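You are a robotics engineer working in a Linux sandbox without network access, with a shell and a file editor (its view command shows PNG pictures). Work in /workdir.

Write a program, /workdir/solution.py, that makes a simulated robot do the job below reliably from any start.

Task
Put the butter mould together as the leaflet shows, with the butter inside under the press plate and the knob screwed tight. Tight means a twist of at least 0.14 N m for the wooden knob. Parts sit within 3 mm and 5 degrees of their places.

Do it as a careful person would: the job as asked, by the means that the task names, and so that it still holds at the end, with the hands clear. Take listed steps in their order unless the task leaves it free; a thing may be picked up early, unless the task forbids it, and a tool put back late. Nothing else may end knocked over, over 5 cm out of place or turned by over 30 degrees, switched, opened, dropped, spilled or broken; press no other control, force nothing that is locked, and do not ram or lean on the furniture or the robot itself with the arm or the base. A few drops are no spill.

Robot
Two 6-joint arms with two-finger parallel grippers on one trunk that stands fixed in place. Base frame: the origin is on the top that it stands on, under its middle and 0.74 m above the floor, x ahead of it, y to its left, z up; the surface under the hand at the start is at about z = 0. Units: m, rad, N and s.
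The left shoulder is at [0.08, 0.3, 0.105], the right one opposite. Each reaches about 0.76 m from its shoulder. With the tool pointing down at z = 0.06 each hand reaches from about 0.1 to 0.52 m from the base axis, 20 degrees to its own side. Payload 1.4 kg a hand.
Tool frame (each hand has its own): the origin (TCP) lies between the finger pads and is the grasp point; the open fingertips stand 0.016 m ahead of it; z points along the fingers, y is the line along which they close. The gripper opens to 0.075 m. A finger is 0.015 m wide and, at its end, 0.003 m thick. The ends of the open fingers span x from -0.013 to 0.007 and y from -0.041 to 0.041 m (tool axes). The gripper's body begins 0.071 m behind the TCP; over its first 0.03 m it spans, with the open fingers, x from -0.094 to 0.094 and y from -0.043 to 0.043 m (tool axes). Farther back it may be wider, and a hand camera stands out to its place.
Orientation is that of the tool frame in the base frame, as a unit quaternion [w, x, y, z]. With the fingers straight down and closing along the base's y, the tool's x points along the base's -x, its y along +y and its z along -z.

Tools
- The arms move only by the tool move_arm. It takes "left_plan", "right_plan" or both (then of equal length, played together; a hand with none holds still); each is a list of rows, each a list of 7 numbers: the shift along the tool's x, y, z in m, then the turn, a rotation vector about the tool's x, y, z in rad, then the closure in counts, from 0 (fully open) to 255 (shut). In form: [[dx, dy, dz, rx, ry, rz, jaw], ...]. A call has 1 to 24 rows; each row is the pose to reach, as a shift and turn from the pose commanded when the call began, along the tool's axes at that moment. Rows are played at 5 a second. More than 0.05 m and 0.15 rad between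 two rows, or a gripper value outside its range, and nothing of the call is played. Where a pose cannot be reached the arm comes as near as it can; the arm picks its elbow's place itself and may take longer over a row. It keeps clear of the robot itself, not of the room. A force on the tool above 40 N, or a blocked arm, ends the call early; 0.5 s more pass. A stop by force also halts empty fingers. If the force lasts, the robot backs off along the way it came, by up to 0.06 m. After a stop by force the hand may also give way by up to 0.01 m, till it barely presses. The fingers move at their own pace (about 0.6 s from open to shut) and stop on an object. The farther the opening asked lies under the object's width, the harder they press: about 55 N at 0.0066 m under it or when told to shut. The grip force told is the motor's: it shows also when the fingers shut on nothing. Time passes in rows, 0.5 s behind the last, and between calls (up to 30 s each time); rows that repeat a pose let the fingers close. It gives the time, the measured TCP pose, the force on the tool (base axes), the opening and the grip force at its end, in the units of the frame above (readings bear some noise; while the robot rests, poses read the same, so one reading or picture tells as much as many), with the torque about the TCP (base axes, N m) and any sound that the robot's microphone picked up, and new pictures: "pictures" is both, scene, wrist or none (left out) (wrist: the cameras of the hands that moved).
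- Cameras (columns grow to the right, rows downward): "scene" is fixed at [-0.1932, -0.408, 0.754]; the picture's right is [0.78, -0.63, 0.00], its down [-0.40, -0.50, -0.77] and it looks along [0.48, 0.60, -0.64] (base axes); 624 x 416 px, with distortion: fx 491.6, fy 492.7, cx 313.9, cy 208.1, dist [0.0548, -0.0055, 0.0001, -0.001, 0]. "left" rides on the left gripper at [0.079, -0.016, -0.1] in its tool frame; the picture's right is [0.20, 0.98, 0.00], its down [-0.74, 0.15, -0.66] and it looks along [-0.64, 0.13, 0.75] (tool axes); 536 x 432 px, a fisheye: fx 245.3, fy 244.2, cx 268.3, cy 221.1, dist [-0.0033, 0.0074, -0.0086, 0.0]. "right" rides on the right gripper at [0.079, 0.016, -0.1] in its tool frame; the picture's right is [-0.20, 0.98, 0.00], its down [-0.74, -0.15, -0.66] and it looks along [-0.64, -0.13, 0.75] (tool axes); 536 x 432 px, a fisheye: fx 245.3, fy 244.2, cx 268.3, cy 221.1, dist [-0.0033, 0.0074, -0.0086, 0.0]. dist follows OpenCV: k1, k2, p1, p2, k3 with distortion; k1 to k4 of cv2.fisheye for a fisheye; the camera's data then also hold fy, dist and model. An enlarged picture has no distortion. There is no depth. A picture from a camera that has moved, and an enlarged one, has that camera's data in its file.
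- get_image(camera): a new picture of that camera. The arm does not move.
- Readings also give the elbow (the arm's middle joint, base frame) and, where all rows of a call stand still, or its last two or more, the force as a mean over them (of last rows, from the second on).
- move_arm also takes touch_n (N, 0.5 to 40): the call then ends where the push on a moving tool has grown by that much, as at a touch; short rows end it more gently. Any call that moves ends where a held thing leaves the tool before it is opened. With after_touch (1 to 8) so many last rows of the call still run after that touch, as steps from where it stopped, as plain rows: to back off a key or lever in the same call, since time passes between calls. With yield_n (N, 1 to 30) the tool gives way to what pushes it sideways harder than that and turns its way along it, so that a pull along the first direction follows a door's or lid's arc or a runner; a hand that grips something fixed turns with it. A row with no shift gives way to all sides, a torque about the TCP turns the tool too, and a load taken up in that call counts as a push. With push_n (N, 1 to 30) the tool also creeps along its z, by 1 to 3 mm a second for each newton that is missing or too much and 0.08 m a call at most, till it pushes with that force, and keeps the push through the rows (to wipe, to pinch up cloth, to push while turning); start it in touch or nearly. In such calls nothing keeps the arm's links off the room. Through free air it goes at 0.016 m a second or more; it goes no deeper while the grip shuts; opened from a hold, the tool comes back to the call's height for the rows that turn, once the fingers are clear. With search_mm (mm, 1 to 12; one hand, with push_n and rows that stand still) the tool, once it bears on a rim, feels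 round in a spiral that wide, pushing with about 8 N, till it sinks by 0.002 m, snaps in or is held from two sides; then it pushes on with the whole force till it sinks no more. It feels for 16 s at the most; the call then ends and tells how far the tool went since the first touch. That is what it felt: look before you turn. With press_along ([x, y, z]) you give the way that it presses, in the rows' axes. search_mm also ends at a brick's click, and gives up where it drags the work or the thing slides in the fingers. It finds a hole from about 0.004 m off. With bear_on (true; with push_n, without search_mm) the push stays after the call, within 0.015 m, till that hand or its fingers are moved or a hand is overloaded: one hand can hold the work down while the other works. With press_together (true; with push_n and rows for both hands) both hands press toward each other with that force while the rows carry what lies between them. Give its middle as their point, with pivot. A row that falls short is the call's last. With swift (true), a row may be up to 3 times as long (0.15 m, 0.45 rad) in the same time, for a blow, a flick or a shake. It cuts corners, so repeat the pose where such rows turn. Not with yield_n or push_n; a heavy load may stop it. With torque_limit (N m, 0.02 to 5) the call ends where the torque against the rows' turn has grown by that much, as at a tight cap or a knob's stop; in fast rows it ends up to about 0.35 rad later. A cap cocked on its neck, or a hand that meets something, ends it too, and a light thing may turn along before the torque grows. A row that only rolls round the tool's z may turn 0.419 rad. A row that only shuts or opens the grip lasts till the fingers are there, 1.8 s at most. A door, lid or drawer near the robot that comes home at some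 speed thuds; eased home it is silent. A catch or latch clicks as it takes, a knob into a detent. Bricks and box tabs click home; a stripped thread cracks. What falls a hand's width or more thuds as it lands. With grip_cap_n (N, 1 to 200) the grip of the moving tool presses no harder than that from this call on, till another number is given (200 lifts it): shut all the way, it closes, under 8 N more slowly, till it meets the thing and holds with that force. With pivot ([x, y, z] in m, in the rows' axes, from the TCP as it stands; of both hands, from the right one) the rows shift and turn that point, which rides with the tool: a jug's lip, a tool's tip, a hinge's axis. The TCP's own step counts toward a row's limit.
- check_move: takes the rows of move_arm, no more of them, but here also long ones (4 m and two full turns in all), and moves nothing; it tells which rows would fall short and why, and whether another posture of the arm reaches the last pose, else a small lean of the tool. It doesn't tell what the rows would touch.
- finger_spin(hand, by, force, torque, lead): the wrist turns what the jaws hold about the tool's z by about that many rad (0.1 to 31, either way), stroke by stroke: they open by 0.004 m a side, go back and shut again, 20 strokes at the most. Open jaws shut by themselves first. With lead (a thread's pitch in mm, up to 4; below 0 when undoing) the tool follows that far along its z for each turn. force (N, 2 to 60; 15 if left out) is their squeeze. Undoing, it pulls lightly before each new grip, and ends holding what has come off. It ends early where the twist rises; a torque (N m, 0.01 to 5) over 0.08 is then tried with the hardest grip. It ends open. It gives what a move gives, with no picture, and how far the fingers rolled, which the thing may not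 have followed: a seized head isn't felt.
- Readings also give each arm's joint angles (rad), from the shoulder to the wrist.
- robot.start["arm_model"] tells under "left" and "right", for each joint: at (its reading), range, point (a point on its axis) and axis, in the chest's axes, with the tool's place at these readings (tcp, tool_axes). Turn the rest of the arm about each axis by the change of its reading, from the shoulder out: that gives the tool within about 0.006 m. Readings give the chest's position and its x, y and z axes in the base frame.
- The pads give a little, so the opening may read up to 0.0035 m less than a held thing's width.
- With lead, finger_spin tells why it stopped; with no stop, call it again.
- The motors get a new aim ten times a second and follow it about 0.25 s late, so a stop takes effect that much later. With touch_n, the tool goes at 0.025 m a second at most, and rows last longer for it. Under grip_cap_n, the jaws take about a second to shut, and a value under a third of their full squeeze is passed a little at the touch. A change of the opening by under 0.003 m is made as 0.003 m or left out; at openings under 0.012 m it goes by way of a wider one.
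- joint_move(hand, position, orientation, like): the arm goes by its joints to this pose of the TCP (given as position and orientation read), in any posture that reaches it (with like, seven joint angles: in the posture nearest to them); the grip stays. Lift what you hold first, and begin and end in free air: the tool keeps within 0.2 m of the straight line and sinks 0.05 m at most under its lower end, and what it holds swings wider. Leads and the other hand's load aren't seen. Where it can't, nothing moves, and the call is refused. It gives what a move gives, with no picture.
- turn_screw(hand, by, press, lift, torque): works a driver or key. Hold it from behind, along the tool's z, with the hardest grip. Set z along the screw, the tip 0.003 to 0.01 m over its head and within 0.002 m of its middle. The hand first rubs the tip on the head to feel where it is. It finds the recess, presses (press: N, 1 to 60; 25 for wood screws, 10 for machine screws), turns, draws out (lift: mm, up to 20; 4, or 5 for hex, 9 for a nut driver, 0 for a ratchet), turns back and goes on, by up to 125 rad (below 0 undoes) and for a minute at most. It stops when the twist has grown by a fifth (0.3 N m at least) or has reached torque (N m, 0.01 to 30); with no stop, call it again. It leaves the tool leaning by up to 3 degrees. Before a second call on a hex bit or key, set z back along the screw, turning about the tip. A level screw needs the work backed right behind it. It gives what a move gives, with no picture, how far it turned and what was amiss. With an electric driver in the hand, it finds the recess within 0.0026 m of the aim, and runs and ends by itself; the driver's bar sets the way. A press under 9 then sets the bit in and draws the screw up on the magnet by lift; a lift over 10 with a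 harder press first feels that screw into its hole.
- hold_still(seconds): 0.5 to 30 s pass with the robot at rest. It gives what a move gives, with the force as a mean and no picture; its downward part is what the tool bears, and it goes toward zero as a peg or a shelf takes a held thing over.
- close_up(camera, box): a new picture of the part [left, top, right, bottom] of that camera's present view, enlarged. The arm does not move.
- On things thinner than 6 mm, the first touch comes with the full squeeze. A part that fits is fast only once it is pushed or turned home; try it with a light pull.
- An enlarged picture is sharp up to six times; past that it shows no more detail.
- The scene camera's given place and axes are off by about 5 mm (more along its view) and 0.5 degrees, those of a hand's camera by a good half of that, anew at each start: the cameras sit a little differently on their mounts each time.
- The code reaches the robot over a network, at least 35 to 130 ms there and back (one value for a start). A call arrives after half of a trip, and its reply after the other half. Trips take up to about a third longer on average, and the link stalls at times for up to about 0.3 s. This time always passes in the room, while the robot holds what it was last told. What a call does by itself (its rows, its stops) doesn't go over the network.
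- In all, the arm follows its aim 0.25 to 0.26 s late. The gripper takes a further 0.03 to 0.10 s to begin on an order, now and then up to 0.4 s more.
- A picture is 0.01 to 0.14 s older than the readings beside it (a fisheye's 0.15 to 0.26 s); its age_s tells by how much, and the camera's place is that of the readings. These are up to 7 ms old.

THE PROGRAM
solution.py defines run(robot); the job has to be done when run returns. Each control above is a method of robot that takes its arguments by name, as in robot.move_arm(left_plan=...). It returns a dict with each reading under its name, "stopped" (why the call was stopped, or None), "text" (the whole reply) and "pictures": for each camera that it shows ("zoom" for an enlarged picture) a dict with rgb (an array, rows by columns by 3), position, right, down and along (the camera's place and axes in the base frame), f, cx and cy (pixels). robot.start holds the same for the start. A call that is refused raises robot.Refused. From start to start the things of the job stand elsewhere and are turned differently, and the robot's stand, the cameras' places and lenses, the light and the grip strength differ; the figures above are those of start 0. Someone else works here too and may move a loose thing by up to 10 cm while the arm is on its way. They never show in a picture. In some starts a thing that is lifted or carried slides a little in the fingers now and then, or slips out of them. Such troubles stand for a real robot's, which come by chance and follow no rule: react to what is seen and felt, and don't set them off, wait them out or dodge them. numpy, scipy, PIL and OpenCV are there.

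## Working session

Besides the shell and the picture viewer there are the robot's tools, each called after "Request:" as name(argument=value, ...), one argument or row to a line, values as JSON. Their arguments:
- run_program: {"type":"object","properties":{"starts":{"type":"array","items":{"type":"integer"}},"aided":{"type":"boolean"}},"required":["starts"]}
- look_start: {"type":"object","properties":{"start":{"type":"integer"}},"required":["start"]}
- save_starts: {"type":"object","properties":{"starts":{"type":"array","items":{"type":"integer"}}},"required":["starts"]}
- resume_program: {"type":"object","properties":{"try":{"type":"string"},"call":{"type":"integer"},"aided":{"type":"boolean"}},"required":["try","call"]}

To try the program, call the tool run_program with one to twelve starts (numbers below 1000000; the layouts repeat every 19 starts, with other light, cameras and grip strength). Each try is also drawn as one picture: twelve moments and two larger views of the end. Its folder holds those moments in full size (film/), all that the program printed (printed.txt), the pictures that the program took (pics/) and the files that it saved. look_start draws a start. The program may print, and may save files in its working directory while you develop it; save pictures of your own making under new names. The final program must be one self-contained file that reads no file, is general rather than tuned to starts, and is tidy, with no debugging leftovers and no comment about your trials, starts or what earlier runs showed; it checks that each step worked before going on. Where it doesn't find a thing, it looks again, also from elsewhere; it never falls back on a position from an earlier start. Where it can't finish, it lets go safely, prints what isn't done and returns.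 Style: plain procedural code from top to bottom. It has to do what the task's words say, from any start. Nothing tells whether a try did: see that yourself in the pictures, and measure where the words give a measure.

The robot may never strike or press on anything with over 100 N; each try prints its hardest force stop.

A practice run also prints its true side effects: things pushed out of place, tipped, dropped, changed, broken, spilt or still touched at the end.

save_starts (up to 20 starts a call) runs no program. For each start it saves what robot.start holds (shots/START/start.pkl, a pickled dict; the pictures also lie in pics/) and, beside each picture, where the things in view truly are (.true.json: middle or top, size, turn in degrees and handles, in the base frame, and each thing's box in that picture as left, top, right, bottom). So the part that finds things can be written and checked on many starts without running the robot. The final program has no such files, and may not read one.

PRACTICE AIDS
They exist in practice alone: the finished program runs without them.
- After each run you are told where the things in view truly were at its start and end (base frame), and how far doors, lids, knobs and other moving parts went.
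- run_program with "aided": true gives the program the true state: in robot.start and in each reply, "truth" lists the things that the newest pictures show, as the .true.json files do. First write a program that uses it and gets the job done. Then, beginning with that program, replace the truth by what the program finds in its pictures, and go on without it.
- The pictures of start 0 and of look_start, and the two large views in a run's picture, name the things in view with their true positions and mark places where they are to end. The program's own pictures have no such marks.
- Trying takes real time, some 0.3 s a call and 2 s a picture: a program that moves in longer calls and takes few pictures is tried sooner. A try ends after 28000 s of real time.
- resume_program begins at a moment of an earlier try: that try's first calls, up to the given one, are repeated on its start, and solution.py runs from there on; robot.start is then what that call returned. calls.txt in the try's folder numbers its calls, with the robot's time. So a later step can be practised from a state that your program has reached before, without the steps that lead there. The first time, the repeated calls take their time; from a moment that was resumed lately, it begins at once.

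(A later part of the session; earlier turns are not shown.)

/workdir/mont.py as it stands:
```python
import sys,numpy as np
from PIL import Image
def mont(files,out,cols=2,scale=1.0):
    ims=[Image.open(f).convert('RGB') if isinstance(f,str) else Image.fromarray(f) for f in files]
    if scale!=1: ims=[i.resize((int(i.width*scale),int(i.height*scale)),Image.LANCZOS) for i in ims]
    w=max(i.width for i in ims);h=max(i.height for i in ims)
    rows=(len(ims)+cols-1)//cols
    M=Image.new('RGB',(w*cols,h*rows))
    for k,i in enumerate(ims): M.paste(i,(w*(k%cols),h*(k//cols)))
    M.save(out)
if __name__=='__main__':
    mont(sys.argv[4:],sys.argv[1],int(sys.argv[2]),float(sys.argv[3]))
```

Request:
run_program(
  starts=[128,129,130,131,132,133,134,135,136,137,138,139],
)

```text
start 128: the program ran to its end; ended at 802 s after 436 calls; force stops 0; side effects: none; picture: runs/105_start128/film.png
truly, at the start (base frame, m): mould base middle [0.236, 0.087, 0.011], turned -176.0 degrees; mould side middle [0.223, 0.303, 0.045], turned 121.0 degrees; mould end middle [0.441, 0.257, 0.04], turned -79.0 degrees; mould clamp middle [0.485, 0.053, 0.02], turned -170.0 degrees; mould side middle [0.274, 0.333, 0.045], turned 121.0 degrees; mould end middle [0.453, 0.198, 0.04], turned -79.0 degrees; mould clamp middle [0.181, -0.14, 0.02], turned -82.0 degrees; butter block middle [0.47, -0.11, 0.029], turned -90.0 degrees; press plate middle [0.376, -0.323, 0.016], turned -40.0 degrees; wooden knob middle [0.622, -0.159, 0.019], turned -86.0 degrees; end holder middle [0.447, 0.228, 0.012], turned -79.0 degrees; side holder middle [0.248, 0.318, 0.012], turned -59.0 degrees; butter dish middle [0.47, -0.11, 0.005], turned -90.0 degrees; leaflet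 middle [0.664, 0.13, 0.133], turned -84.0 degrees; scrubbing brush middle [0.71, 0.573, 0.042], turned -96.0 degrees
truly, at the end (base frame, m): mould base middle [0.236, 0.087, 0.011], turned -176.0 degrees; mould side middle [0.238, 0.052, 0.047], turned 4.0 degrees; mould end middle [0.302, 0.091, 0.052], turned -177.0 degrees; mould clamp middle [0.321, 0.093, 0.072], turned -176.0 degrees; mould side middle [0.233, 0.122, 0.047], turned -176.0 degrees; mould end middle [0.169, 0.083, 0.052], turned -176.0 degrees; mould clamp middle [0.15, 0.082, 0.072], turned 4.0 degrees; press plate middle [0.235, 0.087, 0.088], turned 4.0 degrees; wooden knob middle [0.235, 0.087, 0.111], turned -54.0 degrees; side holder middle [0.248, 0.318, 0.012], turned -59.0 degrees; end holder middle [0.447, 0.228, 0.012], turned -79.0 degrees
The mould is together and the knob is tight.

start 129: the program ran to its end; ended at 1253 s after 592 calls; force stops 0; side effects: none; picture: runs/105_start129/film.png
truly, at the start (base frame, m): mould base middle [0.255, 0.279, 0.011], turned -18.0 degrees; mould side middle [0.302, 0.549, 0.045], turned 97.0 degrees; mould end middle [0.471, 0.397, 0.04], turned -55.0 degrees; mould clamp middle [0.347, 0.122, 0.02], turned 70.0 degrees; mould side middle [0.362, 0.557, 0.045], turned 97.0 degrees; mould end middle [0.505, 0.348, 0.04], turned -55.0 degrees; mould clamp middle [0.335, 0.047, 0.02], turned -112.0 degrees; butter block middle [0.474, 0.012, 0.029], turned -93.0 degrees; press plate middle [0.436, -0.186, 0.016], turned 77.0 degrees; wooden knob middle [0.241, -0.126, 0.019], turned 15.0 degrees; end holder middle [0.488, 0.372, 0.012], turned -55.0 degrees; leaflet middle [0.674, 0.249, 0.133],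 turned -89.0 degrees; side holder middle [0.332, 0.553, 0.012], turned -83.0 degrees; butter dish middle [0.474, 0.012, 0.005], turned -93.0 degrees
truly, at the end (base frame, m): mould base middle [0.255, 0.279, 0.011], turned -18.0 degrees; mould side middle [0.266, 0.312, 0.047], turned 163.0 degrees; mould end middle [0.191, 0.299, 0.052], turned -18.0 degrees; mould clamp middle [0.337, 0.252, 0.072], turned 163.0 degrees; mould side middle [0.245, 0.245, 0.047], turned -18.0 degrees; mould end middle [0.318, 0.258, 0.052], turned -18.0 degrees; mould clamp middle [0.173, 0.304, 0.072], turned -18.0 degrees; press plate middle [0.256, 0.278, 0.088], turned -17.0 degrees; wooden knob middle [0.071, -0.181, 0.015], turned -80.0 degrees; side holder middle [0.33, 0.552, 0.012], turned -83.0 degrees; end holder middle [0.488, 0.373, 0.012], turned -55.0 degrees
Trouble: the plate slipped out of the fingers.
Trouble: the knob is not where it was.
Trouble: the knob is not where it was.
Trouble: a move was stopped: the arm would meet the robot.
Trouble: a move was stopped: the arm would meet the robot.
Trouble: a move was stopped: the arm would meet the robot.
Trouble: a move was stopped: the arm would meet the robot.
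Trouble: a move was stopped: the arm would meet the robot.
Trouble: a move was stopped: the arm would meet the robot.
Trouble: a move was stopped: the arm would meet the robot.
Trouble: a move was stopped: the arm would meet the robot.
Trouble: a move was stopped: the arm would meet the robot.
Trouble: the knob could not be put in.
Not done: knob (1)

start 130: the program ran to its end; ended at 750 s after 397 calls; force stops 0; side effects: none; picture: runs/105_start130/film.png
truly, at the start (base frame, m): mould base middle [0.247, -0.079, 0.011], turned -178.0 degrees; mould side middle [0.193, 0.179, 0.045], turned 79.0 degrees; mould end middle [0.386, 0.151, 0.04], turned -81.0 degrees; mould clamp middle [0.296, -0.544, 0.02], turned -43.0 degrees; mould side middle [0.251, 0.168, 0.045], turned 79.0 degrees; mould end middle [0.396, 0.092, 0.04], turned -81.0 degrees; mould clamp middle [0.193, -0.224, 0.02], turned 3.0 degrees; butter block middle [0.396, -0.386, 0.029], turned -79.0 degrees; press plate middle [0.175, -0.451, 0.016], turned 102.0 degrees; wooden knob middle [0.424, -0.201, 0.019], turned 40.0 degrees; butter dish middle [0.396, -0.386, 0.005], turned -79.0 degrees; end holder middle [0.391, 0.122, 0.012], turned -81.0 degrees; side holder middle [0.222, 0.174, 0.012], turned -101.0 degrees; scrubbing brush middle [0.71, 0.373, 0.042], turned -96.0 degrees; leaflet middle [0.645, -0.061, 0.133], turned -92.0 degrees
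truly, at the end (base frame, m): mould base middle [0.247, -0.079, 0.011], turned -178.0 degrees; mould side middle [0.249, -0.114, 0.047], turned 2.0 degrees; mould end middle [0.315, -0.077, 0.052], turned -178.0 degrees; mould clamp middle [0.162, -0.083, 0.072], turned 2.0 degrees; mould side middle [0.246, -0.044, 0.047], turned -178.0 degrees; mould end middle [0.181, -0.083, 0.052], turned -178.0 degrees; mould clamp middle [0.333, -0.076, 0.072], turned 2.0 degrees; butter block middle [0.248, -0.08, 0.047], turned 2.0 degrees; press plate middle [0.249, -0.079, 0.088], turned -179.0 degrees; wooden knob middle [0.249, -0.079, 0.111], turned 114.0 degrees; butter dish middle [0.396, -0.386, 0.005], turned -79.0 degrees; side holder middle [0.222, 0.174, 0.012], turned -101.0 degrees; end holder middle [0.39, 0.123, 0.012], turned -80.0 degrees
The mould is together and the knob is tight.

start 131: the program ran to its end; ended at 761 s after 409 calls; force stops 0; side effects: none; picture: runs/105_start131/film.png
truly, at the start (base frame, m): mould base middle [0.3, 0.012, 0.011], turned -156.0 degrees; mould side middle [0.231, 0.3, 0.045], turned 114.0 degrees; mould end middle [0.452, 0.262, 0.04], turned -84.0 degrees; mould clamp middle [0.193, -0.159, 0.02], turned -81.0 degrees; mould side middle [0.286, 0.324, 0.045], turned 114.0 degrees; mould end middle [0.458, 0.202, 0.04], turned -84.0 degrees; mould clamp middle [0.191, -0.422, 0.02], turned 88.0 degrees; butter block middle [0.458, -0.221, 0.029], turned -90.0 degrees; press plate middle [0.477, -0.381, 0.016], turned -20.0 degrees; wooden knob middle [0.291, -0.146, 0.019], turned 57.0 degrees; end holder middle [0.455, 0.232, 0.012], turned -84.0 degrees; butter dish middle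 [0.458, -0.221, 0.005], turned -90.0 degrees; side holder middle [0.259, 0.312, 0.012], turned -66.0 degrees; leaflet middle [0.667, -0.058, 0.133], turned -94.0 degrees; scrubbing brush middle [0.71, 0.473, 0.042], turned -96.0 degrees
truly, at the end (base frame, m): mould base middle [0.3, 0.012, 0.011], turned -156.0 degrees; mould side middle [0.314, -0.02, 0.047], turned 24.0 degrees; mould end middle [0.36, 0.039, 0.052], turned -156.0 degrees; mould clamp middle [0.221, -0.023, 0.072], turned 24.0 degrees; mould side middle [0.285, 0.044, 0.047], turned -156.0 degrees; mould end middle [0.238, -0.016, 0.052], turned -156.0 degrees; mould clamp middle [0.377, 0.047, 0.072], turned 24.0 degrees; press plate middle [0.298, 0.012, 0.088], turned 24.0 degrees; wooden knob middle [0.298, 0.012, 0.111], turned 41.0 degrees; side holder middle [0.259, 0.312, 0.012], turned -66.0 degrees; end holder middle [0.455, 0.232, 0.012], turned -85.0 degrees; butter dish middle [0.458, -0.221, 0.005], turned -90.0 degrees
Trouble: a move was stopped: the arm would meet the robot.
The mould is together and the knob is tight.

start 132: the program ran to its end; ended at 793 s after 417 calls; force stops 0; side effects: none; picture: runs/105_start132/film.png
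truly, at the start (base frame, m): mould base middle [0.221, 0.122, 0.011], turned 178.0 degrees; mould side middle [0.222, 0.458, 0.045], turned 83.0 degrees; mould end middle [0.443, 0.473, 0.04], turned -94.0 degrees; mould clamp middle [0.231, -0.015, 0.02], turned -89.0 degrees; mould side middle [0.282, 0.451, 0.045], turned 83.0 degrees; mould end middle [0.44, 0.413, 0.04], turned -94.0 degrees; mould clamp middle [0.515, -0.086, 0.02], turned -176.0 degrees; butter block middle [0.426, -0.033, 0.029], turned -86.0 degrees; press plate middle [0.267, -0.14, 0.016], turned -128.0 degrees; wooden knob middle [0.57, -0.161, 0.019], turned -100.0 degrees; side holder middle [0.252, 0.455, 0.012], turned -97.0 degrees; butter dish middle [0.426, -0.033, 0.005], turned -86.0 degrees; end holder middle [0.441, 0.443, 0.012], turned -94.0 degrees
truly, at the end (base frame, m): mould base middle [0.221, 0.122, 0.011], turned 178.0 degrees; mould side middle [0.221, 0.157, 0.047], turned 178.0 degrees; mould end middle [0.153, 0.123, 0.052], turned 178.0 degrees; mould clamp middle [0.135, 0.124, 0.072], turned 178.0 degrees; mould side middle [0.219, 0.087, 0.047], turned -2.0 degrees; mould end middle [0.287, 0.119, 0.052], turned 178.0 degrees; mould clamp middle [0.306, 0.119, 0.072], turned 178.0 degrees; press plate middle [0.22, 0.121, 0.088], turned 178.0 degrees; wooden knob middle [0.22, 0.121, 0.111], turned -55.0 degrees; side holder middle [0.252, 0.455, 0.012], turned -97.0 degrees; end holder middle [0.442, 0.443, 0.012], turned -94.0 degrees
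The mould is together and the knob is tight.

start 133: the program ran to its end; ended at 894 s after 474 calls; force stops 0; side effects: none; picture: runs/105_start133/film.png
truly, at the start (base frame, m): mould base middle [0.387, 0.336, 0.011], turned 26.0 degrees; mould side middle [0.215, 0.617, 0.045], turned 66.0 degrees; mould end middle [0.447, 0.556, 0.04], turned -102.0 degrees; mould clamp middle [0.165, 0.265, 0.02], turned -169.0 degrees; mould side middle [0.269, 0.592, 0.045], turned 66.0 degrees; mould end middle [0.435, 0.497, 0.04], turned -102.0 degrees; mould clamp middle [0.536, -0.099, 0.02], turned -16.0 degrees; butter block middle [0.44, 0.036, 0.029], turned -90.0 degrees; press plate middle [0.373, -0.167, 0.016], turned 59.0 degrees; wooden knob middle [0.139, -0.062, 0.019], turned -21.0 degrees; leaflet middle [0.644, 0.272, 0.133], turned -88.0 degrees; end holder middle [0.441, 0.526, 0.012], turned -102.0 degrees; butter dish middle [0.44, 0.036, 0.005], turned -90.0 degrees; side holder middle [0.242, 0.605, 0.012], turned -114.0 degrees
truly, at the end (base frame, m): mould base middle [0.387, 0.336, 0.011], turned 26.0 degrees; mould side middle [0.372, 0.367, 0.047], turned -154.0 degrees; mould end middle [0.327, 0.307, 0.052], turned -154.0 degrees; mould clamp middle [0.311, 0.298, 0.072], turned -154.0 degrees; mould side middle [0.403, 0.305, 0.047], turned 26.0 degrees; mould end middle [0.447, 0.366, 0.052], turned -154.0 degrees; mould clamp middle [0.465, 0.374, 0.072], turned 26.0 degrees; press plate middle [0.388, 0.337, 0.088], turned 27.0 degrees; wooden knob middle [0.388, 0.337, 0.111], turned 3.0 degrees; side holder middle [0.242, 0.605, 0.012], turned -114.0 degrees; end holder middle [0.441, 0.526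, 0.012], turned -102.0 degrees
Trouble: a move was stopped: the arm would meet the robot.
Trouble: a move was stopped: the arm would meet the robot.
Trouble: a move was stopped: the arm would meet the robot.
Trouble: a move was stopped: the arm would meet the robot.
Trouble: a move was stopped: the arm would meet the robot.
The mould is together and the knob is tight.

start 134: the program ran to its end; ended at 857 s after 469 calls; force stops 0; side effects: none; picture: runs/105_start134/film.png
truly, at the start (base frame, m): mould base middle [0.296, 0.056, 0.011], turned -70.0 degrees; mould side middle [0.192, 0.408, 0.045], turned 111.0 degrees; mould end middle [0.397, 0.32, 0.04], turned -57.0 degrees; mould clamp middle [0.444, 0.106, 0.02], turned -3.0 degrees; mould side middle [0.248, 0.43, 0.045], turned 111.0 degrees; mould end middle [0.429, 0.27, 0.04], turned -57.0 degrees; mould clamp middle [0.109, -0.09, 0.02], turned -102.0 degrees; butter block middle [0.469, -0.092, 0.029], turned -87.0 degrees; press plate middle [0.289, -0.313, 0.016], turned 14.0 degrees; wooden knob middle [0.471, -0.313, 0.019], turned -165.0 degrees; side holder middle [0.22, 0.419, 0.012], turned -69.0 degrees; butter dish middle [0.469, -0.092, 0.005], turned -87.0 degrees; end holder middle [0.413, 0.295, 0.012], turned -57.0 degrees; leaflet middle [0.651, 0.055, 0.133], turned -94.0 degrees; scrubbing brush middle [0.71, 0.573, 0.042], turned -96.0 degrees
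truly, at the end (base frame, m): mould base middle [0.296, 0.056, 0.011], turned -70.0 degrees; mould side middle [0.329, 0.068, 0.047], turned 109.0 degrees; mould end middle [0.318, -0.006, 0.052], turned -70.0 degrees; mould clamp middle [0.268, 0.137, 0.072], turned 109.0 degrees; mould side middle [0.263, 0.045, 0.047], turned -71.0 degrees; mould end middle [0.274, 0.119, 0.052], turned -70.0 degrees; mould clamp middle [0.324, -0.024, 0.072], turned 109.0 degrees; butter block middle [0.296, 0.057, 0.047], turned -70.0 degrees; press plate middle [0.296, 0.057, 0.088], turned 110.0 degrees; wooden knob middle [0.296, 0.057, 0.111], turned 101.0 degrees; side holder middle [0.22, 0.419, 0.012], turned -69.0 degrees; end holder middle [0.413, 0.295, 0.012], turned -57.0 degrees
Trouble: the knob is not where it was.
The mould is together and the knob is tight.

start 135: the program ran to its end; ended at 793 s after 409 calls; force stops 0; side effects: none; picture: runs/105_start135/film.png
truly, at the start (base frame, m): mould base middle [0.228, 0.051, 0.011], turned -31.0 degrees; mould side middle [0.212, 0.358, 0.045], turned 81.0 degrees; mould end middle [0.47, 0.317, 0.04], turned -92.0 degrees; mould clamp middle [0.202, -0.151, 0.02], turned -173.0 degrees; mould side middle [0.271, 0.348, 0.045], turned 81.0 degrees; mould end middle [0.468, 0.257, 0.04], turned -92.0 degrees; mould clamp middle [0.244, -0.422, 0.02], turned -102.0 degrees; butter block middle [0.393, -0.167, 0.029], turned -95.0 degrees; press plate middle [0.274, -0.301, 0.016], turned -4.0 degrees; wooden knob middle [0.487, -0.272, 0.019], turned 109.0 degrees; end holder middle [0.469, 0.287, 0.012], turned -92.0 degrees; butter dish middle [0.393, -0.167, 0.005], turned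 -95.0 degrees; side holder middle [0.241, 0.353, 0.012], turned -99.0 degrees; scrubbing brush middle [0.66, 0.523, 0.042], turned -96.0 degrees; leaflet middle [0.616, -0.003, 0.133], turned -93.0 degrees
truly, at the end (base frame, m): mould base middle [0.228, 0.051, 0.011], turned -31.0 degrees; mould side middle [0.211, 0.021, 0.047], turned -31.0 degrees; mould end middle [0.171, 0.085, 0.052], turned 149.0 degrees; mould clamp middle [0.302, 0.008, 0.072], turned 149.0 degrees; mould side middle [0.246, 0.081, 0.047], turned 149.0 degrees; mould end middle [0.286, 0.017, 0.052], turned 149.0 degrees; mould clamp middle [0.155, 0.095, 0.072], turned -31.0 degrees; press plate middle [0.227, 0.051, 0.088], turned 149.0 degrees; wooden knob middle [0.227, 0.051, 0.111], turned 145.0 degrees; side holder middle [0.241, 0.353, 0.012], turned -99.0 degrees; end holder middle [0.469, 0.287, 0.012], turned -92.0 degrees; butter dish middle [0.393, -0.167, 0.005], turned -95.0 degrees
The mould is together and the knob is tight.

start 136: the program ran to its end; ended at 790 s after 411 calls; force stops 0; side effects: none; picture: runs/105_start136/film.png
truly, at the start (base frame, m): mould base middle [0.348, 0.376, 0.011], turned 175.0 degrees; mould side middle [0.262, 0.634, 0.045], turned 76.0 degrees; mould end middle [0.504, 0.566, 0.04], turned -100.0 degrees; mould clamp middle [0.347, 0.233, 0.02], turned 22.0 degrees; mould side middle [0.32, 0.62, 0.045], turned 76.0 degrees; mould end middle [0.494, 0.507, 0.04], turned -100.0 degrees; mould clamp middle [0.259, 0.198, 0.02], turned -132.0 degrees; butter block middle [0.401, 0.013, 0.029], turned -78.0 degrees; press plate middle [0.178, 0.024, 0.016], turned -8.0 degrees; wooden knob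 middle [0.512, 0.278, 0.019], turned -9.0 degrees; leaflet middle [0.657, 0.238, 0.133], turned -88.0 degrees; end holder middle [0.499, 0.537, 0.012], turned -100.0 degrees; butter dish middle [0.401, 0.013, 0.005], turned -78.0 degrees; side holder middle [0.291, 0.627, 0.012], turned -104.0 degrees
truly, at the end (base frame, m): mould base middle [0.348, 0.376, 0.011], turned 175.0 degrees; mould side middle [0.352, 0.411, 0.047], turned 175.0 degrees; mould end middle [0.282, 0.382, 0.052], turned -6.0 degrees; mould clamp middle [0.263, 0.384, 0.072], turned 175.0 degrees; mould side middle [0.345, 0.341, 0.047], turned -5.0 degrees; mould end middle [0.414, 0.369, 0.052], turned -5.0 degrees; mould clamp middle [0.434, 0.368, 0.072], turned -5.0 degrees; press plate middle [0.348, 0.375, 0.088], turned -6.0 degrees; wooden knob middle [0.348, 0.375, 0.111], turned -129.0 degrees; side holder middle [0.291, 0.627, 0.012], turned -104.0 degrees; end holder middle [0.499, 0.536, 0.012], turned -100.0 degrees
The mould is together and the knob is tight.

start 137: the program ran to its end; ended at 742 s after 389 calls; force stops 0; side effects: none; picture: runs/105_start137/film.png
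truly, at the start (base frame, m): mould base middle [0.227, -0.047, 0.011], turned -173.0 degrees; mould side middle [0.184, 0.187, 0.045], turned 78.0 degrees; mould end middle [0.414, 0.203, 0.04], turned -65.0 degrees; mould clamp middle [0.335, -0.283, 0.02], turned -13.0 degrees; mould side middle [0.242, 0.175, 0.045], turned 78.0 degrees; mould end middle [0.439, 0.149, 0.04], turned -65.0 degrees; mould clamp middle [0.477, 0.02, 0.02], turned 27.0 degrees; butter block middle [0.459, -0.212, 0.029], turned -86.0 degrees; press plate middle [0.208, -0.364, 0.016], turned -137.0 degrees; wooden knob middle [0.555, -0.293, 0.019], turned 172.0 degrees; butter dish middle [0.459, -0.212, 0.005], turned -86.0 degrees; end holder middle [0.427, 0.176, 0.012], turned -65.0 degrees; side holder middle [0.213, 0.181, 0.012], turned -102.0 degrees; leaflet middle [0.672, 0.049, 0.133], turned -91.0 degrees; scrubbing brush middle [0.71, 0.473, 0.042], turned -96.0 degrees
truly, at the end (base frame, m): mould base middle [0.227, -0.047, 0.011], turned -173.0 degrees; mould side middle [0.231, -0.082, 0.047], turned 7.0 degrees; mould end middle [0.293, -0.039, 0.052], turned -173.0 degrees; mould clamp middle [0.312, -0.037, 0.072], turned 7.0 degrees; mould side middle [0.222, -0.012, 0.047], turned -173.0 degrees; mould end middle [0.16, -0.055, 0.052], turned -173.0 degrees; mould clamp middle [0.141, -0.058, 0.072], turned 7.0 degrees; butter block middle [0.226, -0.047, 0.047], turned -173.0 degrees; press plate middle [0.226, -0.047, 0.088], turned -174.0 degrees; wooden knob middle [0.226, -0.047, 0.111], turned -124.0 degrees; side holder middle [0.213, 0.181, 0.012], turned -102.0 degrees; end holder middle [0.427, 0.176, 0.012], turned -65.0 degrees; butter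 dish middle [0.459, -0.212, 0.005], turned -86.0 degrees
The mould is together and the knob is tight.

start 138: the program ran to its end; ended at 800 s after 419 calls; force stops 0; side effects: none; picture: runs/105_start138/film.png
truly, at the start (base frame, m): mould base middle [0.277, 0.307, 0.011], turned -157.0 degrees; mould side middle [0.193, 0.583, 0.045], turned 116.0 degrees; mould end middle [0.402, 0.558, 0.04], turned -55.0 degrees; mould clamp middle [0.164, 0.116, 0.02], turned 78.0 degrees; mould side middle [0.247, 0.609, 0.045], turned 116.0 degrees; mould end middle [0.436, 0.509, 0.04], turned -55.0 degrees; mould clamp middle [0.315, 0.109, 0.02], turned 128.0 degrees; butter block middle [0.45, 0.036, 0.029], turned -91.0 degrees; press plate middle [0.139, -0.089, 0.016], turned 15.0 degrees; wooden knob middle [0.324, -0.098, 0.019], turned 43.0 degrees; leaflet middle [0.639, 0.325, 0.133], turned -93.0 degrees; end holder middle [0.419, 0.534, 0.012], turned -55.0 degrees; butter dish middle [0.45, 0.036, 0.005], turned -91.0 degrees; side holder middle [0.22, 0.596, 0.012], turned -64.0 degrees
truly, at the end (base frame, m): mould base middle [0.276, 0.307, 0.011], turned -157.0 degrees; mould side middle [0.263, 0.34, 0.047], turned -158.0 degrees; mould end middle [0.214, 0.282, 0.052], turned -158.0 degrees; mould clamp middle [0.355, 0.34, 0.072], turned 22.0 degrees; mould side middle [0.289, 0.275, 0.047], turned 22.0 degrees; mould end middle [0.338, 0.333, 0.052], turned -158.0 degrees; mould clamp middle [0.197, 0.275, 0.072], turned 22.0 degrees; press plate middle [0.276, 0.307, 0.088], turned 22.0 degrees; wooden knob middle [0.276, 0.307, 0.111], turned -156.0 degrees; side holder middle [0.22, 0.596, 0.012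], turned -64.0 degrees; end holder middle [0.419, 0.534, 0.012], turned -55.0 degrees
The mould is together and the knob is tight.

start 139: the program ran to its end; ended at 799 s after 437 calls; force stops 0; side effects: none; picture: runs/105_start139/film.png
truly, at the start (base frame, m): mould base middle [0.239, 0.212, 0.011], turned 81.0 degrees; mould side middle [0.167, 0.479, 0.045], turned 106.0 degrees; mould end middle [0.447, 0.378, 0.04], turned -115.0 degrees; mould clamp middle [0.336, -0.039, 0.02], turned -163.0 degrees; mould side middle [0.225, 0.495, 0.045], turned 106.0 degrees; mould end middle [0.422, 0.323, 0.04], turned -115.0 degrees; mould clamp middle [0.455, -0.149, 0.02], turned 48.0 degrees; butter block middle [0.482, 0.026, 0.029], turned -88.0 degrees; press plate middle [0.222, -0.027, 0.016], turned -118.0 degrees; wooden knob middle [0.38, 0.121, 0.019], turned 100.0 degrees; end holder middle [0.434, 0.35, 0.012], turned -115.0 degrees; leaflet middle [0.66, 0.227, 0.133], turned -91.0 degrees; side holder middle [0.196, 0.487, 0.012], turned -74.0 degrees; butter dish middle [0.482, 0.026, 0.005], turned -88.0 degrees
truly, at the end (base frame, m): mould base middle [0.239, 0.212, 0.011], turned 81.0 degrees; mould side middle [0.204, 0.217, 0.047], turned -99.0 degrees; mould end middle [0.228, 0.146, 0.052], turned -99.0 degrees; mould clamp middle [0.225, 0.127, 0.072], turned -99.0 degrees; mould side middle [0.273, 0.206, 0.047], turned 81.0 degrees; mould end middle [0.249, 0.278, 0.052], turned -99.0 degrees; mould clamp middle [0.252, 0.296, 0.072], turned 81.0 degrees; press plate middle [0.239, 0.211, 0.088], turned -100.0 degrees; wooden knob middle [0.239, 0.211, 0.111], turned -161.0 degrees; side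 holder middle [0.196, 0.487, 0.012], turned -74.0 degrees; end holder middle [0.434, 0.35, 0.012], turned -115.0 degrees
The mould is together and the knob is tight.
```

View /workdir/runs/105_start129/film.png

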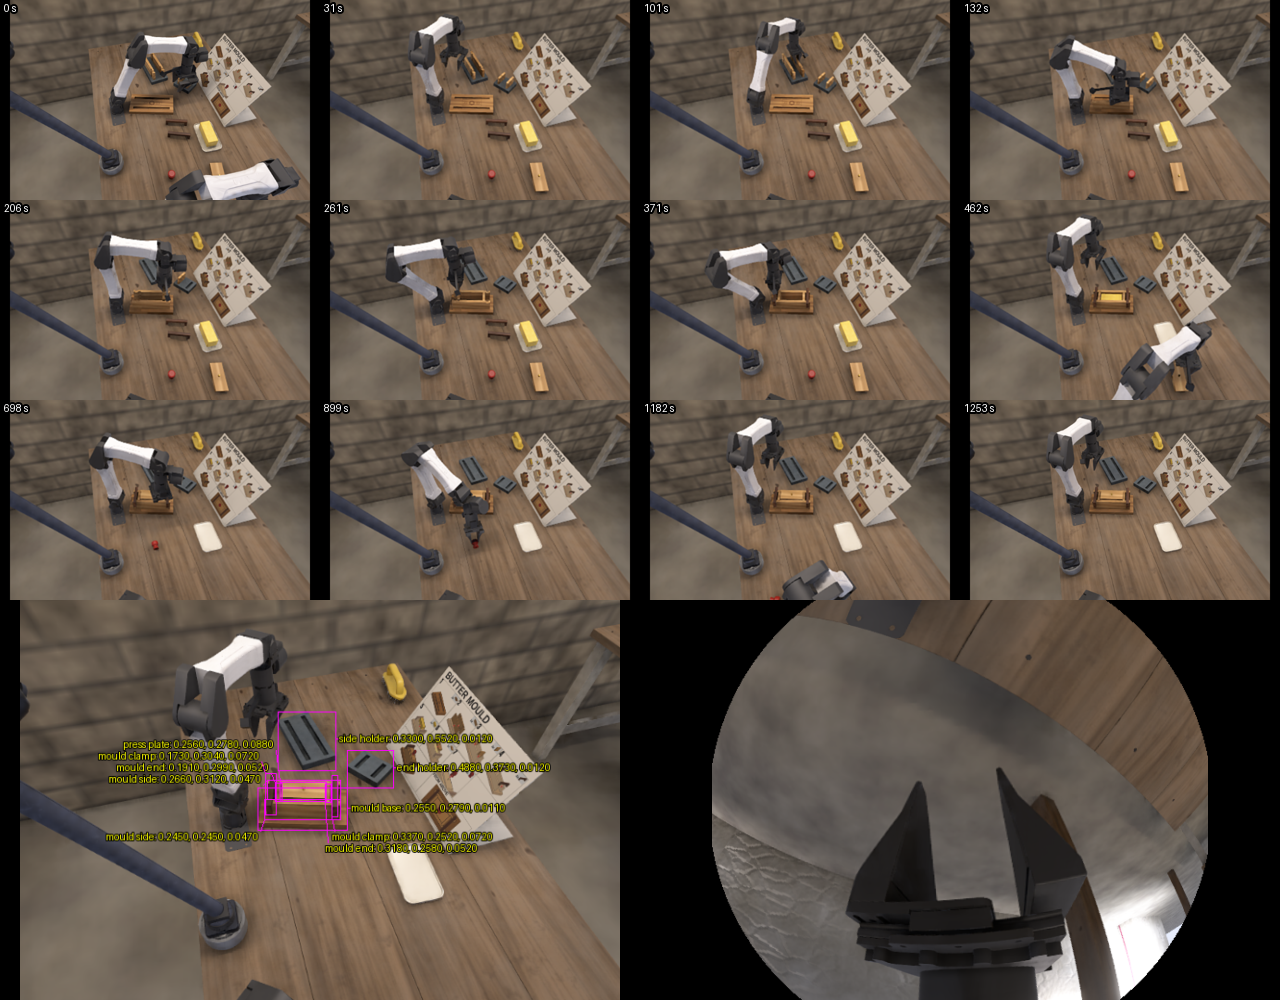

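```bash
cd /workdir; cat runs/105_start129/calls.txt | sed -n 255,600p | awk '{printf "%s:%s:%s ", $1,$2,substr($4,1,3)}'; echo; cat dev/rebuild.py dev/x_rebuilt.py; ls dev | tr '\n' ' '; ls shots | tr '\n' ' '
```

```text
255:440.5:clo 256:442.8:mov 257:445.0:mov 258:445.1:get 259:445.3:clo 260:445.4:clo 261:450.0:mov 262:455.4:mov 263:458.2:mov 264:458.3:get 265:458.4:clo 266:462.3:mov 267:462.4:get 268:462.5:clo 269:464.5:mov 270:464.6:get 271:464.7:clo 272:466.8:mov 273:468.6:mov 274:473.9:mov 275:475.1:mov 276:481.2:mov 277:483.2:mov 278:488.7:mov 279:490.8:mov 280:490.9:get 281:495.3:mov 282:495.4:get 283:500.3:mov 284:505.8:mov 285:506.8:mov 286:506.9:get 287:532.3:mov 288:533.3:mov 289:538.8:mov 290:540.7:mov 291:540.8:get 292:540.9:clo 293:545.4:mov 294:545.4:get 295:545.5:clo 296:551.0:mov 297:556.5:mov 298:557.9:mov 299:558.0:get 300:558.1:clo 301:593.5:mov 302:594.7:mov 303:600.2:mov 304:603.6:mov 305:603.7:get 306:603.8:clo 307:607.5:mov 308:607.6:get 309:607.7:clo 310:609.9:mov 311:610.0:get 312:610.1:clo 313:611.4:mov 314:612.6:mov 315:614.4:mov 316:619.8:mov 317:621.2:mov 318:621.3:get 319:621.4:clo 320:621.5:clo 321:626.1:mov 322:626.2:get 323:626.3:clo 324:626.4:clo 325:633.0:mov 326:638.4:mov 327:641.2:mov 328:641.3:get 329:641.4:clo 330:641.5:clo 331:643.4:mov 332:645.6:mov 333:645.7:get 334:645.8:clo 335:645.9:clo 336:652.5:mov 337:653.9:mov 338:654.0:get 339:654.0:clo 340:658.0:mov 341:658.1:get 342:658.2:clo 343:660.3:mov 344:660.4:get 345:660.5:clo 346:662.0:mov 347:663.8:mov 348:669.3:mov 349:672.1:mov 350:672.2:get 351:672.3:clo 352:672.4:clo 353:676.8:mov 354:676.9:get 355:677.0:clo 356:677.1:clo 357:683.5:mov 358:685.0:mov 359:685.1:get 360:685.2:clo 361:685.4:clo 362:688.8:mov 363:691.2:mov 364:691.3:get 365:691.4:clo 366:691.5:clo 367:698.0:mov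 368:698.1:get 369:702.6:mov 370:702.7:get 371:707.2:mov 372:707.3:get 373:726.5:mov 374:729.5:mov 375:729.6:get 376:729.7:clo 377:734.2:mov 378:734.3:get 379:734.4:clo 380:738.8:mov 381:738.9:get 382:739.0:clo 383:766.3:mov 384:766.4:get 385:770.8:mov 386:770.9:get 387:773.0:mov 388:773.0:get 389:775.5:mov 390:775.6:get 391:777.8:mov 392:777.9:get 393:780.2:mov 394:780.3:get 395:783.6:mov 396:783.6:get 397:787.5:mov 398:787.6:get 399:792.6:mov 400:795.9:mov 401:796.0:get 402:800.5:mov 403:800.6:get 404:802.6:mov 405:802.7:get 406:805.0:mov 407:805.1:get 408:807.3:mov 409:807.4:get 410:809.6:mov 411:809.7:get 412:813.0:mov 413:813.0:get 414:816.9:mov 415:817.0:get 416:852.0:mov 417:857.5:mov 418:859.5:mov 419:859.6:get 420:859.7:clo 421:864.1:mov 422:864.2:get 423:864.3:clo 424:867.0:mov 425:867.0:get 426:867.1:clo 427:889.9:mov 428:891.9:mov 429:891.9:get 430:892.1:clo 431:894.6:mov 432:894.7:get 433:894.8:clo 434:896.8:mov 435:898.6:mov 436:904.4:mov 437:906.0:mov 438:906.1:get 439:906.2:clo 440:906.3:clo 441:910.5:mov 442:913.0:mov 443:914.2:mov 444:916.4:mov 445:922.7:mov 446:926.5:mov 447:926.5:get 448:926.6:clo 449:929.1:mov 450:929.2:get 451:929.3:clo 452:930.9:mov 453:932.7:mov 454:938.1:mov 455:939.7:mov 456:939.8:get 457:939.9:clo 458:940.0:clo 459:944.6:mov 460:944.6:get 461:944.8:clo 462:944.8:clo 463:951.3:mov 464:952.9:mov 465:953.0:get 466:953.0:clo 467:953.3:clo 468:957.1:mov 469:959.6:mov 470:959.7:get 471:959.8:clo 472:959.9:clo 473:966.2:mov 474:966.2:get 475:970.7:mov 476:970.8:get 477:975.2:mov 478:975.3:get 479:995.7:mov 480:998.6:mov 481:998.8:get 482:998.8:clo 483:1003.3:mov 484:1003.4:get 485:1003.5:clo 486:1008.0:mov 487:1008.0:get 488:1008.1:clo 489:1032.9:mov 490:1033.0:get 491:1037.5:mov 492:1037.5:get 493:1039.6:mov 494:1039.7:get 495:1042.0:mov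 496:1042.0:get 497:1044.3:mov 498:1044.4:get 499:1046.7:mov 500:1046.8:get 501:1050.0:mov 502:1050.1:get 503:1054.0:mov 504:1054.1:get 505:1059.1:mov 506:1062.4:mov 507:1062.5:get 508:1067.0:mov 509:1067.1:get 510:1069.1:mov 511:1069.2:get 512:1071.6:mov 513:1071.8:get 514:1074.2:mov 515:1074.3:get 516:1076.5:mov 517:1076.6:get 518:1079.9:mov 519:1080.0:get 520:1083.8:mov 521:1083.9:get 522:1118.9:mov 523:1123.1:mov 524:1123.2:get 525:1123.3:clo 526:1127.4:mov 527:1133.0:mov 528:1135.0:mov 529:1135.1:get 530:1135.2:clo 531:1140.7:mov 532:1143.7:mov 533:1143.8:get 534:1143.9:clo 535:1165.7:mov 536:1166.9:mov 537:1167.0:get 538:1167.2:clo 539:1171.2:mov 540:1171.3:get 541:1171.4:clo 542:1173.0:mov 543:1173.1:che 544:1173.2:che 545:1173.2:che 546:1173.3:che 547:1175.1:mov 548:1182.0:mov 549:1182.1:get 550:1182.2:clo 551:1186.1:mov 552:1186.2:get 553:1186.3:clo 554:1187.9:mov 555:1188.0:che 556:1188.1:che 557:1188.2:che 558:1188.2:che 559:1190.0:mov 560:1194.2:mov 561:1194.3:che 562:1194.4:che 563:1194.5:che 564:1196.2:mov 565:1200.8:mov 566:1200.9:che 567:1202.7:mov 568:1206.4:mov 569:1206.5:che 570:1208.3:mov 571:1212.5:mov 572:1212.6:che 573:1212.7:che 574:1212.8:che 575:1214.6:mov 576:1223.9:mov 577:1224.0:che 578:1224.1:che 579:1224.2:che 580:1224.3:che 581:1226.1:mov 582:1233.3:mov 583:1233.4:che 584:1233.5:che 585:1233.6:che 586:1233.7:che 587:1235.4:mov 588:1240.8:mov 589:1240.9:che 590:1242.7:mov 591:1248.3:mov 592:1252.7:mov 
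"""python3 dev/rebuild.py RUN START : world after the survey, from a final build's pictures"""
import sys;sys.path.insert(0,'/workdir/dev')
import sol,glob,json,re
from sol import *
run_,st=sys.argv[1:3]
def load(f):
    p=json.load(open(f[:-4]+'.json'));p['rgb']=cv2.imread(f)[...,::-1].copy()
    for k in('position','right','down','along'): p[k]=np.array(p[k])
    return p
start=pickle.load(open('/workdir/shots/%s/start.pkl'%st,'rb'))
world=make_world(SimpleNamespace(start=start,truth=[],n=35))
files=[f for f in sorted(glob.glob('/workdir/runs/%s/pics/*.png'%run_)) if not f.split('/')[-1].startswith('000')]
def view_of(f,arm):
    p=load(f);arm.joints=backward(arm,camera_pose(p)@inv(arm.given_mount));other=partner(world,arm)
    return posed({'pictures':[p],'arm':arm,'joints':arm.joints,'screens':[(hand_shape(arm.width),None),(whole_hand(other.width),station(other,*REST))]})
def lr(world,stations,thing=None):
    return [view_of(files.pop(0),arm) for arm,_ in stations]
sol.look_round=lr;sol.rest=lambda *a:None
survey(world);take_stock(world)
for t in world.things: print(t.kind,t.lost,t.pose[:3,3]*1e3)
import os;os.chdir('/workdir/runs/'+run_);checkpoint(world,'surveyed')
@logged
def run(robot):
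    KEEP[0]=True;LIMIT[0]=10
    world,=restore(robot,'091_start111/at124')
    world.things.sort(key=lambda t:t.kind=='side' and t.pose[2,2]>.9)
    world.troubles=0
    while world.places['side'] and world.troubles<6:
        went_well(next_step,world,'side')
        checkpoint(world,'at%d'%world.robot.n,quiet=True)
    stand_down(world)
    print('left',len(world.places['side']),'troubles',world.troubles,file=sys.__stdout__)
__pycache__ b7.txt bm.pkl cal0.pkl cal1.pkl cal2.pkl cal3.pkl cal4.pkl cal5.pkl cal6.pkl cal7.pkl cal8.pkl cal9.pkl chaos.txt colours.pkl end0.pkl end1.pkl f0.txt f1.txt fit17.pkl fit7.pkl fit8.pkl k0.py kin.pkl lay.py lint.py mont.py nudge0.pkl nudge1.pkl o1.txt o2.txt pres0.pkl pres1.pkl rebuild.py resume.txt self.npy slide0.pkl slide1.pkl sol.py sum.sh t1.py t10.py t11.py t12.py t13.py t14.py t15.py t16.py t17.py t2.py t3.py t4.py t5.py t6.py t7.py t8.py t9.py t_44.py t_a.py t_b.py t_b4.py t_b7.py t_bd.py t_bd2.py t_bd3.py t_bd4.py t_bd5.py t_bd6.py t_bias.py t_bmodel.py t_bmodel2.py t_butter.py t_crowd.py t_disc.py t_end.py t_flat.py t_flip.py t_flip2.py t_flip3.py t_flip4.py t_fric.py t_insp.py t_meet.py t_mem.py t_nudge.py t_paper.py t_phase.py t_pick.py t_plan36.py t_pres.py t_pres2.py t_rad.py t_rad2.py t_rad3.py t_reach.py t_refit2.py t_sag.py t_seek.py t_seek2.py t_seek3.py t_seek4.py t_self.py t_self2.py t_self3.py t_self4.py t_show.py t_slide.py t_survey.py t_survey2.py t_taken.py t_wedge.py t_worn.py t_z.py t_z2.py v0.py v1.py v2.py x_a.py x_b4.py x_b5.py x_b6.py x_b7.py x_bdata.py x_butter.py x_butter2.py x_butter3.py x_centre.py x_chaos.py x_collect.py x_drop.py x_early.py x_fric.py x_knob.py x_knob2.py x_knob3.py x_probe.py x_rebuilt.py x_resume.py x_self.py x_self2.py x_side.py x_stall.py x_stats.py x_trials.py x_wedge.py z0.pkl z1.pkl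 0 1 10 11 111 12 13 14 15 16 17 18 19 2 20 21 22 23 24 25 26 27 28 29 3 30 31 32 33 34 35 36 37 4 5 6 7 8 9 
```

```bash
cd /workdir/runs/105_start129/pics; ls *.png | awk -F_ '$1>=440' | tr '\n' ' '
```

```text
440_left.png 443_right.png 445_right.png 447_right.png 449_right.png 451_right.png 453_right.png 455_right.png 457_right.png 462_left.png 463_zoom.png 465_left.png 466_zoom.png 468_left.png 469_zoom.png 472_left.png 473_zoom.png 475_left.png 476_zoom.png 482_left.png 483_zoom.png 484_zoom.png 491_left.png 492_zoom.png 494_left.png 495_zoom.png 500_left.png 501_zoom.png 502_zoom.png 504_left.png 505_zoom.png 506_zoom.png 510_left.png 511_zoom.png 512_zoom.png 515_left.png 516_zoom.png 517_zoom.png 519_left.png 521_left.png 523_left.png 526_left.png 527_zoom.png 530_left.png 531_zoom.png 533_left.png 534_zoom.png 536_left.png 538_left.png 540_left.png 542_left.png 544_left.png 546_left.png 548_left.png 550_left.png 554_right.png 556_right.png 558_right.png 560_right.png 562_right.png 564_right.png 566_right.png 568_right.png 572_left.png 573_zoom.png 577_right.png 578_zoom.png 581_right.png 582_zoom.png 585_right.png 586_zoom.png 588_right.png 589_zoom.png 598_right.png 599_zoom.png 601_right.png 602_zoom.png 
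```

```bash
cd /workdir; p=runs/105_start129/pics; python3 mont.py pics/m129.png 5 0.55 $p/476_zoom.png $p/482_left.png $p/491_left.png $p/492_zoom.png $p/495_zoom.png $p/500_left.png $p/501_zoom.png $p/504_left.png $p/505_zoom.png $p/510_left.png $p/511_zoom.png $p/512_zoom.png $p/515_left.png $p/516_zoom.png $p/517_zoom.png
```

```text
(no output)
```

View /workdir/pics/m129.png

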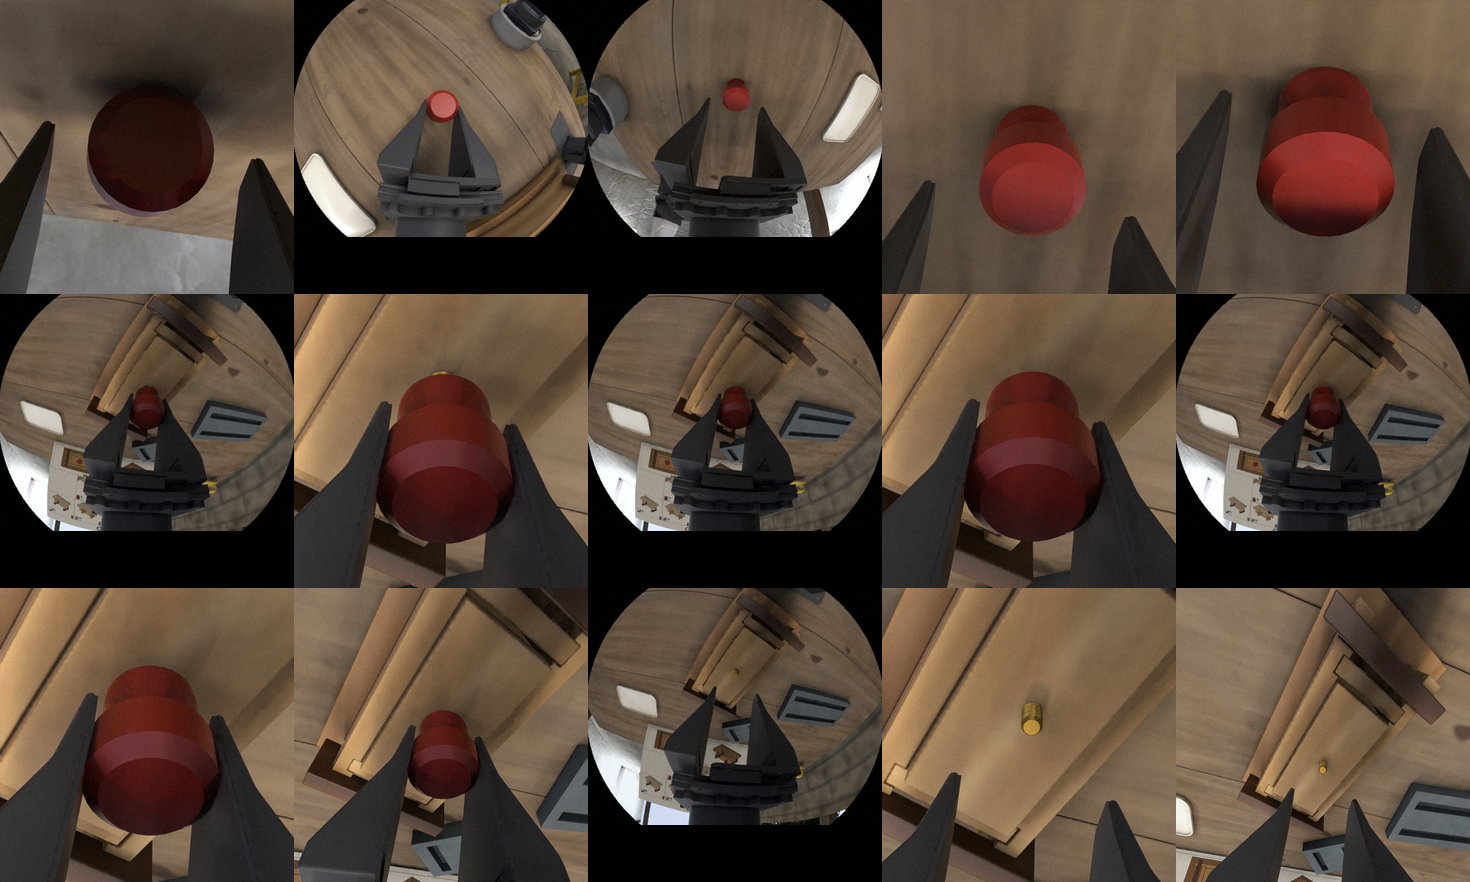

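```bash
cd /workdir; cat > solution.py <<'E'
import numpy as np
def show(r):
    for t in r.get('truth',[]):
        if 'knob' in t['name'] or 'plate' in t['name']: print({k:(np.round(v,4).tolist() if not isinstance(v,(str,list,dict)) else v) for k,v in t.items() if k not in('box',)})
def run(robot):
    r=robot.get_image(camera='left');show(r)
    r=robot.hold_still(seconds=0.5);print(r['text'])
E
sed -n 452,470p runs/105_start129/calls.txt | tr '\n' ';'
```

```text
452 930.9 s move_arm;453 932.7 s move_arm;454 938.1 s move_arm;455 939.7 s move_arm;456 939.8 s get_image;457 939.9 s close_up;458 940.0 s close_up;459 944.6 s move_arm;460 944.6 s get_image;461 944.8 s close_up;462 944.8 s close_up;463 951.3 s move_arm;464 952.9 s move_arm;465 953.0 s get_image;466 953.0 s close_up;467 953.3 s close_up;468 957.1 s move_arm;469 959.6 s move_arm;470 959.7 s get_image;
```

Request:
resume_program(
  try="105_start129",
  call=467,
  aided=true,
)

```text
start 129: the program ran to its end; ended at 955 s after 2 calls; force stops 0; side effects: bm knob is still touched; picture: runs/106_start129/film.png
truly, at the start (base frame, m): mould base middle [0.255, 0.279, 0.011], turned -18.0 degrees; mould side middle [0.302, 0.549, 0.045], turned 97.0 degrees; mould end middle [0.471, 0.397, 0.04], turned -55.0 degrees; mould clamp middle [0.347, 0.122, 0.02], turned 70.0 degrees; mould side middle [0.362, 0.557, 0.045], turned 97.0 degrees; mould end middle [0.505, 0.348, 0.04], turned -55.0 degrees; mould clamp middle [0.335, 0.047, 0.02], turned -112.0 degrees; butter block middle [0.474, 0.012, 0.029], turned -93.0 degrees; press plate middle [0.436, -0.186, 0.016], turned 77.0 degrees; wooden knob middle [0.241, -0.126, 0.019], turned 15.0 degrees; end holder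 middle [0.488, 0.372, 0.012], turned -55.0 degrees; leaflet middle [0.674, 0.249, 0.133], turned -89.0 degrees; side holder middle [0.332, 0.553, 0.012], turned -83.0 degrees; butter dish middle [0.474, 0.012, 0.005], turned -93.0 degrees
truly, at the end (base frame, m): mould base middle [0.255, 0.279, 0.011], turned -18.0 degrees; mould side middle [0.266, 0.312, 0.047], turned 163.0 degrees; mould end middle [0.191, 0.299, 0.052], turned -18.0 degrees; mould clamp middle [0.337, 0.252, 0.072], turned 163.0 degrees; mould side middle [0.245, 0.245, 0.047], turned -18.0 degrees; mould end middle [0.318, 0.258, 0.052], turned -18.0 degrees; mould clamp middle [0.174, 0.304, 0.072], turned -18.0 degrees; butter block middle [0.255, 0.277, 0.046], turned -17.0 degrees; press plate middle [0.256, 0.278, 0.085], turned -17.0 degrees; wooden knob middle [0.252, 0.277, 0.12], turned 46.0 degrees; end holder middle [0.488, 0.373, 0.012], turned -55.0 degrees; side holder middle [0.33, 0.552, 0.012], turned -83.0 degrees; butter dish middle [0.474, 0.012, 0.005], turned -93.0 degrees; leaflet middle [0.674, 0.249, 0.133], turned -89.0 degrees
{'name': 'press plate', 'centre': [0.256, 0.278, 0.085], 'size': [0.118, 0.054, 0.032], 'yaw': -17.0, 'tilt': 0, 'foot_top_z': [0.069, 0.101]}
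{'name': 'wooden knob', 'centre': [0.252, 0.277, 0.12], 'size': [0.032, 0.032, 0.038], 'yaw': 46.0, 'tilt': 1, 'foot_top_z': [0.101, 0.14]}
clock: 954.5
left_position: [0.2509, 0.2774, 0.1267]
left_orientation: [0.017, -0.035, 0.999, 0.006]
left_wrist_force: [0.1, -0.2, 5.6]
left_mean force: [0.23, 0.05, 5.81]
left_ft_torque: [-0.02, -0.04, -0.01]
left_width: 0.0299
left_finger_force: 59.2
left_joint angles: [0.094, -0.169, 0.0, 1.967, 1.311, 1.587, 0.164]
left_elbow: [0.036, 0.302, 0.3651]
right_position: [0.1767, -0.461, 0.152]
right_orientation: [0.018, 0.415, 0.909, -0.024]
right_wrist_force: [0.6, -0.1, 0.4]
right_mean force: [-0.17, 0.19, 0.01]
right_ft_torque: [0.02, 0.01, -0.01]
right_width: 0.0163
right_finger_force: 0.0
right_joint angles: [-0.911, -0.155, 0.0, 1.854, 1.389, 1.595, -0.056]
right_elbow: [0.0471, -0.2841, 0.366]
chest position: [-0.0001, 0.0001, 0.105]
chest axes: [[1.0, 0.0, 0.0001], [0.0, 1.0, 0.0001], [-0.0001, -0.0001, 1.0]]
```

Request:
save_starts(
  starts=[129,133],
)

```text
shots/129: start.pkl, pics/000_scene.true.json, pics/000_right.true.json, pics/000_left.true.json
shots/133: start.pkl, pics/000_scene.true.json, pics/000_right.true.json, pics/000_left.true.json
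```

```bash
cd /workdir; cp final_v3.py solution.py
```

```text
(no output)
```

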